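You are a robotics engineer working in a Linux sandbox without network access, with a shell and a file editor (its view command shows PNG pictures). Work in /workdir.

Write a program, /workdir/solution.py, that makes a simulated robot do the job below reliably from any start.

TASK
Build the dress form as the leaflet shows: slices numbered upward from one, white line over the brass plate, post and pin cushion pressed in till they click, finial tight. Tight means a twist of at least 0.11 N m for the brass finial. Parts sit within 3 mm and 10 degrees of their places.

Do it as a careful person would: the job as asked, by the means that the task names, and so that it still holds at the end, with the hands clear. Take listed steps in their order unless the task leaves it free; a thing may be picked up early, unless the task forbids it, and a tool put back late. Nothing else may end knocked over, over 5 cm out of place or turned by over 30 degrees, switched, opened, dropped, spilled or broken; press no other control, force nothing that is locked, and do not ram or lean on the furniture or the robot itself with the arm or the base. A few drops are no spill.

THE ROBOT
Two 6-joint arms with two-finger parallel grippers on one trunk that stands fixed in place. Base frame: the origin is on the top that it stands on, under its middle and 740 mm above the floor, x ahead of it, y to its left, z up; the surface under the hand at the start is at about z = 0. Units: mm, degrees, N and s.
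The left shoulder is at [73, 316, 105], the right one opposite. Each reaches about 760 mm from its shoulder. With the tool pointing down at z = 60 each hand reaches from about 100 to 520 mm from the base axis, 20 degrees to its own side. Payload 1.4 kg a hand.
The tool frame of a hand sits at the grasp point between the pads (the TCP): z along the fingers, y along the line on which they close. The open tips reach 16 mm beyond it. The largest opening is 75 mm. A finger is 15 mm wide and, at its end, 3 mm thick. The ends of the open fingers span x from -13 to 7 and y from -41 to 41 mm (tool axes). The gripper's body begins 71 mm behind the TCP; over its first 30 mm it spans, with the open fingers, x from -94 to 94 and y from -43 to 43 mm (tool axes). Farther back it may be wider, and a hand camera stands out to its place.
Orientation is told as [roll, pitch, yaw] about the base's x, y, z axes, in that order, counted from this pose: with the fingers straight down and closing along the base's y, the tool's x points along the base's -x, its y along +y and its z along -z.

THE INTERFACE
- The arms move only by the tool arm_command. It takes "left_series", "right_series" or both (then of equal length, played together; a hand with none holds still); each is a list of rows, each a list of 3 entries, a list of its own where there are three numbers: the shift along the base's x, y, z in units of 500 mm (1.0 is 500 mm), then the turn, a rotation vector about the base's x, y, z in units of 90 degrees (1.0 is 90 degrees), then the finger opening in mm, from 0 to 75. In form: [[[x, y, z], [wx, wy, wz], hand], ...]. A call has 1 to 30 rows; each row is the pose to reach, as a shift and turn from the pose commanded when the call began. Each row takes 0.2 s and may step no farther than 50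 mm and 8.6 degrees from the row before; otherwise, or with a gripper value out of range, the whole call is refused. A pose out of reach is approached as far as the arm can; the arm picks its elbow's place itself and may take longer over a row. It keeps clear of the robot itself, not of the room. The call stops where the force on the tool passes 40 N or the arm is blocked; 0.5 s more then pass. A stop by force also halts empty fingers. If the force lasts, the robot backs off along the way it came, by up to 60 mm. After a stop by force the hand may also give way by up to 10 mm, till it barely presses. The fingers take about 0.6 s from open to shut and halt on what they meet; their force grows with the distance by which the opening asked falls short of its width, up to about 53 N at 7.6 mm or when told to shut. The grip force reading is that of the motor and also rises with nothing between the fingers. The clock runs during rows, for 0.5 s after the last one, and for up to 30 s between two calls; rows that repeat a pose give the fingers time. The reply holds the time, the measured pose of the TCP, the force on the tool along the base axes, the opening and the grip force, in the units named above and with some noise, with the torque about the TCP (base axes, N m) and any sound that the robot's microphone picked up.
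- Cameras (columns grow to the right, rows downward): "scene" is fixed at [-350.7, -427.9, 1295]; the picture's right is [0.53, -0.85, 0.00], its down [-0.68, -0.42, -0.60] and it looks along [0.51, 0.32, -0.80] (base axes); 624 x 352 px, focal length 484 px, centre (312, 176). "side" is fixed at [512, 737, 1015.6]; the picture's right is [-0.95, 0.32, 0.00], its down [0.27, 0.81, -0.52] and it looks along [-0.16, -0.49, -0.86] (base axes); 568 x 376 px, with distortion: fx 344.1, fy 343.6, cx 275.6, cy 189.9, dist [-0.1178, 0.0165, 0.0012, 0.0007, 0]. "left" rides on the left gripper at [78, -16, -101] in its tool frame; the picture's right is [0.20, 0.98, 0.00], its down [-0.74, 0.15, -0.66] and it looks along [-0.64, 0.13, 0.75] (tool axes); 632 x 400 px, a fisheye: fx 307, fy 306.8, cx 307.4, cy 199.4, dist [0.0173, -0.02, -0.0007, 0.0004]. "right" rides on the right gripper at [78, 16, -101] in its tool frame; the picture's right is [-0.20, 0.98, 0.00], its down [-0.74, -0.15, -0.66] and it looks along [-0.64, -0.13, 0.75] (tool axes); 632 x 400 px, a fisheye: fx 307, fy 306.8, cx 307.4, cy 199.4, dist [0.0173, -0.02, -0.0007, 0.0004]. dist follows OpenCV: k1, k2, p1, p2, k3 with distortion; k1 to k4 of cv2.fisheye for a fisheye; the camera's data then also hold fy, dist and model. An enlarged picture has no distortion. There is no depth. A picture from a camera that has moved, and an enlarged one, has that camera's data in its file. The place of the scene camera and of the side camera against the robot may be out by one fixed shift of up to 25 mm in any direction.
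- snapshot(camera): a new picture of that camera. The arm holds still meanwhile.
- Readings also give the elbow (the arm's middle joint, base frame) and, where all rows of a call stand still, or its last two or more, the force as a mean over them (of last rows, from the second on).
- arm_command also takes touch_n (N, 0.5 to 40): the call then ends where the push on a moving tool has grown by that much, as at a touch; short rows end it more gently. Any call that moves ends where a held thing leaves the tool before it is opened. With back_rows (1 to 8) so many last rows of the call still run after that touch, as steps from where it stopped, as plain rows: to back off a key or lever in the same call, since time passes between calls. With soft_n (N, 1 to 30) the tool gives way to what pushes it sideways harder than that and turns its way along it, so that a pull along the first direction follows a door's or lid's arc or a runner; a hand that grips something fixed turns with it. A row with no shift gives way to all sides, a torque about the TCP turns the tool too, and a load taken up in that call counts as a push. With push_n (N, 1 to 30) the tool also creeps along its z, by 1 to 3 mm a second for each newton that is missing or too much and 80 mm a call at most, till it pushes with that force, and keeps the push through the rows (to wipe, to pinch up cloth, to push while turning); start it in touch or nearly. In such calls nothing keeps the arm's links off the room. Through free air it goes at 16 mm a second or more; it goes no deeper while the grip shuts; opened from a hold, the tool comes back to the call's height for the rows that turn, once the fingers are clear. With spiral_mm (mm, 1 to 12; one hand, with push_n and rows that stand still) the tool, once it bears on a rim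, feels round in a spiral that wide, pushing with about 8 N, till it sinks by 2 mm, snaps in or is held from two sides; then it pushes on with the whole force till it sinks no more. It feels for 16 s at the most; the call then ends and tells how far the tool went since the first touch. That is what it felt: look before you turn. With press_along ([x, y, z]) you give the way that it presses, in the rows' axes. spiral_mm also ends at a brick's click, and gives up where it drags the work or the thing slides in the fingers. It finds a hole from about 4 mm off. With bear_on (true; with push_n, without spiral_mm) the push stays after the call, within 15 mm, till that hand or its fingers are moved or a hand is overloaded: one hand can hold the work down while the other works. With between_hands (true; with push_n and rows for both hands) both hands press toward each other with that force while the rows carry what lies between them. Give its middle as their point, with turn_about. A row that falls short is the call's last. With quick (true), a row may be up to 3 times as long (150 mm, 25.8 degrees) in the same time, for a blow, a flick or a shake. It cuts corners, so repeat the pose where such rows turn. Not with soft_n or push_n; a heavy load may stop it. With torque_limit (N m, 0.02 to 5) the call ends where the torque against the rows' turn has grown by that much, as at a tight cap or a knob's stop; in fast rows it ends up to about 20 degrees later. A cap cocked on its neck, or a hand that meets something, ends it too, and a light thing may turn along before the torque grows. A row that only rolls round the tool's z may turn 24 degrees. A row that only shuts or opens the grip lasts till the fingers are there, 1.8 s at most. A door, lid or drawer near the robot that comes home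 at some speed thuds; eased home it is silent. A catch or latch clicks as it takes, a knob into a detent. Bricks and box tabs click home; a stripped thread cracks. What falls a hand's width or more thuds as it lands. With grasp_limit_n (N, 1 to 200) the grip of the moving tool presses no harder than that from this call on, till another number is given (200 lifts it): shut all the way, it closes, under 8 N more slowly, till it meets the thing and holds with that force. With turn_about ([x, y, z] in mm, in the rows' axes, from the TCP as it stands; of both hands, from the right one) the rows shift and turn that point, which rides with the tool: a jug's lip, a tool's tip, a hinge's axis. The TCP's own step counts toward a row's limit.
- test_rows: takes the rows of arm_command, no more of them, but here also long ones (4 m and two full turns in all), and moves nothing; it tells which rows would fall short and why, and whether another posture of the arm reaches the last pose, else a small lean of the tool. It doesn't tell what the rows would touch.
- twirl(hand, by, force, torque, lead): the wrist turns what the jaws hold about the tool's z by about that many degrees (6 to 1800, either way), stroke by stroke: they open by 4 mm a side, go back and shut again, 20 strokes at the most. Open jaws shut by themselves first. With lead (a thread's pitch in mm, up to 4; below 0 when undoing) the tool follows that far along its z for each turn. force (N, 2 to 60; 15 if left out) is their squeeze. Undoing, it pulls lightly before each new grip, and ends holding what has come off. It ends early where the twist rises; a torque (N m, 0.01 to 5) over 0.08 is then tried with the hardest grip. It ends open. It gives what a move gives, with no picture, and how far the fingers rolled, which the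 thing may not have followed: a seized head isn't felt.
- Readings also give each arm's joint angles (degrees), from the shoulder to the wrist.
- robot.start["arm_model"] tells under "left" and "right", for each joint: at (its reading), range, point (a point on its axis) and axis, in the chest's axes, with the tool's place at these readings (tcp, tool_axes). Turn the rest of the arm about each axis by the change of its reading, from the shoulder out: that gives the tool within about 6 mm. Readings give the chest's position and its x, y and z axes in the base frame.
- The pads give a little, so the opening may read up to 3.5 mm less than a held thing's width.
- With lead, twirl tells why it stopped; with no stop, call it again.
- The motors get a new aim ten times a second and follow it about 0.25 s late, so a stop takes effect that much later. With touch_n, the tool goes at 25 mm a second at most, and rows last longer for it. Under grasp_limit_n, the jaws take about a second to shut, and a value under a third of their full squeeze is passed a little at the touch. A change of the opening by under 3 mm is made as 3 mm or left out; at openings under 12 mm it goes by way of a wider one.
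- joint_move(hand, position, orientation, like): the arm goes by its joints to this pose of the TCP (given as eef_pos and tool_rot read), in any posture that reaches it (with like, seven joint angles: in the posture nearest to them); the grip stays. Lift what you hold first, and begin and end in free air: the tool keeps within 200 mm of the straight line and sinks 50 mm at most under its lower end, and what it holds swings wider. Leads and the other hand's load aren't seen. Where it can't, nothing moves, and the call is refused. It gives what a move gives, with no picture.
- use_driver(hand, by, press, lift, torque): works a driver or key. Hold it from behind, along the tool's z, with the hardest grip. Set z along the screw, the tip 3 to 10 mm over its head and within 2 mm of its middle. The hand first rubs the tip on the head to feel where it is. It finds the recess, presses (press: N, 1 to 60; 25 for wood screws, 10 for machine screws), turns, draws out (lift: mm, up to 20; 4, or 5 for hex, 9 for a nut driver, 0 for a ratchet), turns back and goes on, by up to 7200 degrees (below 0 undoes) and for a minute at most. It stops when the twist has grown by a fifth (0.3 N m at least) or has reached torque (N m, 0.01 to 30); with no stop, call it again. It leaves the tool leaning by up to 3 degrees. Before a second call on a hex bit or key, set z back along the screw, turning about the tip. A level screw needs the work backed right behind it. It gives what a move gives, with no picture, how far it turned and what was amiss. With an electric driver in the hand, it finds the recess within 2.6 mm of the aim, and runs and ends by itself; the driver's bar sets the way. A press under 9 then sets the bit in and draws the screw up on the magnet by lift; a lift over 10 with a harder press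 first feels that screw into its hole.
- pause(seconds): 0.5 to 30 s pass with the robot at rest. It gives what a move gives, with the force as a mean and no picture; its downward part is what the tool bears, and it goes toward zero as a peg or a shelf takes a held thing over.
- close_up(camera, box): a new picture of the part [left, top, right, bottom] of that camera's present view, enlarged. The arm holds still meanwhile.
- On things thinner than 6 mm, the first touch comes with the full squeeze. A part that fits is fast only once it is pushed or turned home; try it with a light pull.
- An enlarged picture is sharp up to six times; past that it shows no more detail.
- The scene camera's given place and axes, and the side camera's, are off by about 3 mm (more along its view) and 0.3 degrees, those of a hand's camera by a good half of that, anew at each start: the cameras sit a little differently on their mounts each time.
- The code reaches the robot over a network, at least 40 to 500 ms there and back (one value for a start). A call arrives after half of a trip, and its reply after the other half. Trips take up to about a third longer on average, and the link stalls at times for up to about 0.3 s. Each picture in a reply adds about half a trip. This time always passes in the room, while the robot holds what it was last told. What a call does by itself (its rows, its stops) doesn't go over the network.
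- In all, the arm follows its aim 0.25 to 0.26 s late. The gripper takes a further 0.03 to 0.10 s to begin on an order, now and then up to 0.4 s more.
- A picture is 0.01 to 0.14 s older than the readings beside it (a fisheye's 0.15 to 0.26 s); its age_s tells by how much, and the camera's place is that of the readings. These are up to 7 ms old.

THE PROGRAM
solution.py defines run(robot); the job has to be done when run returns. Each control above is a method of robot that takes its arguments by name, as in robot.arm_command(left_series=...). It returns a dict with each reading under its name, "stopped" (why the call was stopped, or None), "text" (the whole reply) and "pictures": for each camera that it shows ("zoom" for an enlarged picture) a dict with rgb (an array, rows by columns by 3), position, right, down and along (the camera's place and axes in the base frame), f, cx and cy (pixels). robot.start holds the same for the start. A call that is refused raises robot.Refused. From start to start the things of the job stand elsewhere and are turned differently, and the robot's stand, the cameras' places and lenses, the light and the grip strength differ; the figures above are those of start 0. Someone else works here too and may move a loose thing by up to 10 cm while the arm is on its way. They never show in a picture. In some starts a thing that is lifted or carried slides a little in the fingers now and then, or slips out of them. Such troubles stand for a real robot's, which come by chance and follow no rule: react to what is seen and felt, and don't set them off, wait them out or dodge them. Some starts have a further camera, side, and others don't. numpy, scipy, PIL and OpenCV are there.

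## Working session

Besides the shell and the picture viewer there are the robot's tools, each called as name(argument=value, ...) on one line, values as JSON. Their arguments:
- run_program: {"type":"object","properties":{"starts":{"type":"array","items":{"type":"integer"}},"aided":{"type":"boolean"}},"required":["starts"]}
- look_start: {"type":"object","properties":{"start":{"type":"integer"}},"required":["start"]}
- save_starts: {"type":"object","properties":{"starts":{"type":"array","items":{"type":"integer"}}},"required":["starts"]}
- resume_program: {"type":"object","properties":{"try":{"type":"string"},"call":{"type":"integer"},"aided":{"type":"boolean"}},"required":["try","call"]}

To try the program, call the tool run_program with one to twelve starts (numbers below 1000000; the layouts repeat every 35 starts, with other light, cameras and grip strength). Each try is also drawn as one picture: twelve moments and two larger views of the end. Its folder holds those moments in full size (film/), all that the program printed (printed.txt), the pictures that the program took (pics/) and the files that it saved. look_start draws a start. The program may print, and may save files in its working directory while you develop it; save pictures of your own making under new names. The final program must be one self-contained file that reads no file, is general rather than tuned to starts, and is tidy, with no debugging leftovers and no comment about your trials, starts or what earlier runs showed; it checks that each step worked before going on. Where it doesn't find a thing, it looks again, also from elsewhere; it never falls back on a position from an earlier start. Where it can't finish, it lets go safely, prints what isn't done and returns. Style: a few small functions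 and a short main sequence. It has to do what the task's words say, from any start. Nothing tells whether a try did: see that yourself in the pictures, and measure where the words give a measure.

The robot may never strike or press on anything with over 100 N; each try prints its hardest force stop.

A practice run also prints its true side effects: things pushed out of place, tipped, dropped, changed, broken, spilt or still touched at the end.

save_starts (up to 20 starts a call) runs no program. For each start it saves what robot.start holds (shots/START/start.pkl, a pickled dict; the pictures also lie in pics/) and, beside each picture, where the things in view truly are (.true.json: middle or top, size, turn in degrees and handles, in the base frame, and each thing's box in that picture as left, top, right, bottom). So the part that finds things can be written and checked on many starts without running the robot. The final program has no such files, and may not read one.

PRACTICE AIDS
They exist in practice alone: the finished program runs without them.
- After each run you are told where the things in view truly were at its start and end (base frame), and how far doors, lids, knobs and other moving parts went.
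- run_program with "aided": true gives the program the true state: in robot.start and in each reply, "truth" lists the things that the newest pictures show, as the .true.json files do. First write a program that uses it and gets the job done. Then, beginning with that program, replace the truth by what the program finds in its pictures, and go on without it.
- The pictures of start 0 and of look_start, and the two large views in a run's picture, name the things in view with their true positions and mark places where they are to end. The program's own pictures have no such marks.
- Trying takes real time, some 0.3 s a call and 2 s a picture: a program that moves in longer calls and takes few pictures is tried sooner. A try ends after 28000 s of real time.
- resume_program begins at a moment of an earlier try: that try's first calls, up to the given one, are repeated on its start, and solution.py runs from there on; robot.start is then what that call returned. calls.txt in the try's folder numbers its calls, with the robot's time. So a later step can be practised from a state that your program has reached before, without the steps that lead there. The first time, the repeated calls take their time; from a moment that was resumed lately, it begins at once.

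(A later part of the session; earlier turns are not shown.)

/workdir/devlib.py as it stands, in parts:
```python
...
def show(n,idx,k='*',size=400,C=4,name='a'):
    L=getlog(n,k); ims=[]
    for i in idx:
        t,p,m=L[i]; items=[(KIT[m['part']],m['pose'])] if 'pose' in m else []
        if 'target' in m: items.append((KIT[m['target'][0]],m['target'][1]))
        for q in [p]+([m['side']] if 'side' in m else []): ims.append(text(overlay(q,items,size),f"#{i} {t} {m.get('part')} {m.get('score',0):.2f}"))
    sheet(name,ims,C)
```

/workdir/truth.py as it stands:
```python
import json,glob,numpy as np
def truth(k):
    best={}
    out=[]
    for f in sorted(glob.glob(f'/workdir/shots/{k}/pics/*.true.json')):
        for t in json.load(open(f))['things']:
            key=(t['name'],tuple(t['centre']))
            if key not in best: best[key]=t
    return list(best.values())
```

```bash
cd /workdir && cut -c1-210 runs/013_start0/trace.txt
```

```text
#0 base base score 0.74 at [330.6 129.4   9.8] lean 0 moved [-0.9 -1.1 -0.2] [ 0.   0.1 -0.2]
#1 base base score 0.65 at [331.9 133.1   9.9] lean 0 moved [-0.5  0.3  0.1] [-0.   0.  -0.5]
fetch left t=148.5 [332.2 129.9  94.1] F[-0.1  0.2 -0.8] gap 49.9 part=pin cushion cost=[0.4 0.1] tilt=10.0 
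#2 look pin cushion score 0.72 at [252.7 385.6   8. ] lean 1 moved [0.2 0.6 0. ] [-0.7 -0.3 -0. ]
at left t=167.5 [252.7 386.5  25.2] F[0.6 0.  0.7] gap 46.9 off=[0.1 0.5 0.7] 
gripped left t=169.1 [252.2 386.3  24.3] F[-0.7  0.7 -0.1] gap 35.4 want=36.0 
#3 held pin cushion score 0.75 at [249.1 385.6  63.6] lean 5 moved [ 0.9 -0.7 -2.7] [ 3.2  3.8 -0. ]
#4 held pin cushion score 0.68 at [372.3  97.1  44.6] lean 0 moved [ 1.1 -0.1 -0.9] [-0.4  0.2 -0. ]
#5 align pin cushion score 0.60 at [374.   95.8  23.8] lean 1 moved [-0.2  0.  -0.8] [ 0.3  0.5 -0. ] | base [333.5 133.9   8.6] 0.80
error left t=187.6 [369.9  97.   44.3] F[-0.1  0.   0.6] gap 35.4 error=[-1.4 -0.4 -0.3] turn=[ 0.5  0.3 -0.2] 
#6 align pin cushion score 0.59 at [374.4  96.   25.3] lean 4 moved [-1.7  0.3  1.4] [1.9 3.5 0. ] | base [333.9 134.    8.8] 0.79
error left t=193.7 [371.6  97.1  44.4] F[ 0.4  0.  -0.6] gap 35.4 error=[-1.5 -0.3  1. ] turn=[ 2.9  2.5 -0.1] 
#7 align pin cushion score 0.64 at [375.6  97.2  24.9] lean 1 moved [-0.5  0.  -0.1] [ 0.2  1.2 -0. ] | base [334.1 134.4   8.8] 0.82
error left t=199.9 [372.1  98.9  43.8] F[ 0.9  0.  -0.5] gap 35.2 error=[-0.3  0.1  0.6] turn=[ 0.5  0.9 -0.1] 
#8 align pin cushion score 0.64 at [375.9  96.6  24.4] lean 1 moved [ 0.  -0.3  0.1] [-0.2  0.5 -0. ] | base [333.9 134.1   8.7] 0.78
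error left t=206.0 [372.1  98.7  43.2] F[0.1 0.1 0.4] gap 35.2 error=[-0.  -0.3  0.3] turn=[-0.2  0.5 -0.3] 
sink left t=207.1 [372.7  98.2  40.2] F[-0.8  0.7  1.5] gap 35.2 done=2.6 off=[ 0.6 -0.5 -0.4] 
sink left t=207.9 [373.1  98.5  38.5] F[ 0.3  0.1 -0.3] gap 35.2 done=5.2 off=[ 1.  -0.2  0.5] 
sink left t=208.8 [372.4  98.7  34.5] F[ 1.  -0.1 -0.3] gap 35.2 done=7.8 off=[ 0.3  0.  -1. ] 
sink left t=209.6 [372.4  98.8  32.1] F[-0.4 -0.1 -0.7] gap 35.2 done=10.3 off=[ 0.3  0.1 -0.8] 
sink left t=210.3 [372.4  98.9  29.4] F[-0.1 -0.3  1. ] gap 35.2 done=12.9 off=[ 0.3  0.2 -0.9] 
sink left t=211.1 [372.3  98.7  29.5] F[-0.9  0.3  2.1] gap 35.2 done=15.5 off=[0.2 0.  1.8] 
press left t=212.3 [371.6  98.2  29.3] F[0.4 0.1 6.7] gap 35.2 force=6 text= 
press left t=213.4 [371.9  99.5  28.9] F[-1.5  1.  13.9] gap 35.2 force=11 text= 
press left t=214.6 [372.3  98.4  23.1] F[-0.3  0.6 17.4] gap 35.0 force=16 text= 
press left t=215.8 [371.7  98.5  23. ] F[-1.1  1.1 20.9] gap 35.0 force=21 text= 
press left t=216.9 [369.  100.   19.1] F[-1.1  1.1 24.3] gap 35.0 force=26 text= 
press left t=218.1 [367.6 100.4  17.3] F[-0.2  0.9 29. ] gap 35.0 force=31 text= 
press left t=219.3 [366.8 101.2  16.8] F[-1.2  2.2 32.5] gap 35.2 force=36 text= 
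fetch left t=225.6 [360.4 104.2  77.4] F[-0.2  0.   0. ] gap 48.2 part=post cost=[1.2 0.2] tilt=65.0 
#9 look post score 0.83 at [511.1 512.2  24.7] lean 90 moved [2.1 4.2 0.7] [-0.3 -0.7 -0.1]
at left t=241.9 [506.6 383.2  32.5] F[-0.9 -0.2 -0.3] gap 22.2 off=[-0.7 -0.7  1.3] 
gripped left t=243.0 [508.  383.2  32.5] F[-0.2 -0.1 -0.5] gap 9.4 want=10.0 
#10 held post score 0.61 at [509.  500.7  74.4] lean 89 moved [-0.5 -0.  -0.9] [-0.2 -0.1 -0.3]
#11 held post score 0.65 at [329.1 139.6  47.3] lean 1 moved [-2.   1.7 -4.5] [-1.  -1.8  2.4]
#12 align post score 0.62 at [334.5 132.9  33. ] lean 3 moved [ 0.8 -0.7 -3.1] [ 1.9  2.9 -1.4] | base [332.8 135.7  10.1] 0.71
error left t=261.0 [334.3 134.9 169.8] F[0.4 0.  0.5] gap 9.4 error=[-1. -3. -4.] turn=[ 3.4  0.4 -1.1] 
#13 align post score 0.57 at [333.  135.6  35.4] lean 0 moved [ 0.2 -0.2 -1.5] [-0.1 -0.2 -0.2] | base [332.4 135.7  10.8] 0.75
error left t=264.2 [325.8 142.4 173.4] F[ 0.5  0.5 -0.3] gap 9.4 error=[ 0.3 -0.4 -2.3] turn=[-0.2 -0.  -0.2] 
#14 align post score 0.64 at [331.7 136.5  36. ] lean 0 moved [-0.3  0.2 -1.7] [ 0.1  0.2 -0.1] | base [332.4 135.8  11.3] 0.76
error left t=267.4 [325.5 142.4 175.7] F[-0.1  0.4 -0.7] gap 9.4 error=[ 0.   1.1 -2.3] turn=[0.3 0.  0.2] 
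#15 align post score 0.60 at [332.4 136.   36.4] lean 0 moved [ 0.   0.  -1.8] [-0.1  0.   0. ] | base [332.2 135.8  11.7] 0.74
error left t=270.6 [325.6 142.3 177.9] F[-0.2 -0.1 -0.9] gap 9.4 error=[ 0.1  0.1 -2.3] turn=[0.  0.1 0. ] 
#16 align post score 0.53 at [332.7 135.2  37.5] lean 0 moved [-0.1  0.2 -1.3] [ 0.   0.1 -0.1] | base [332.1 135.8  11.9] 0.78
error left t=272.9 [325.5 141.8 180.2] F[ 0.8 -0.4 -1. ] gap 9.4 error=[-0.1 -0.8 -1.4] turn=[-0.2  0.  -0.2] 
sink left t=273.9 [325.5 141.8 180.3] F[ 0.2 -0.2  0. ] gap 9.4 done=2.7 off=[-0.  -0.   2.8] 
sink left t=274.7 [325.6 141.4 178.6] F[-0.1  0.4  0. ] gap 9.4 done=5.4 off=[ 0.2 -0.4  3.8] 
#17 end None score 0.00
```

```bash
cd /workdir && export OMP_NUM_THREADS=1 OPENBLAS_NUM_THREADS=1 && python3 -c "
from devlib import *
show(13,[3,6,8,11,12,16,17],size=380)
"; cat runs/013_start0/calls.txt | tail -5; ls runs/013_start0
```

```text
194 273.9 s arm_command
195 274.7 s arm_command
196 275.8 s arm_command
197 277.8 s arm_command
198 277.9 s close_up
calls.txt
film
film.png
log.pkl
pics
printed.txt
solution.py
trace.txt
```

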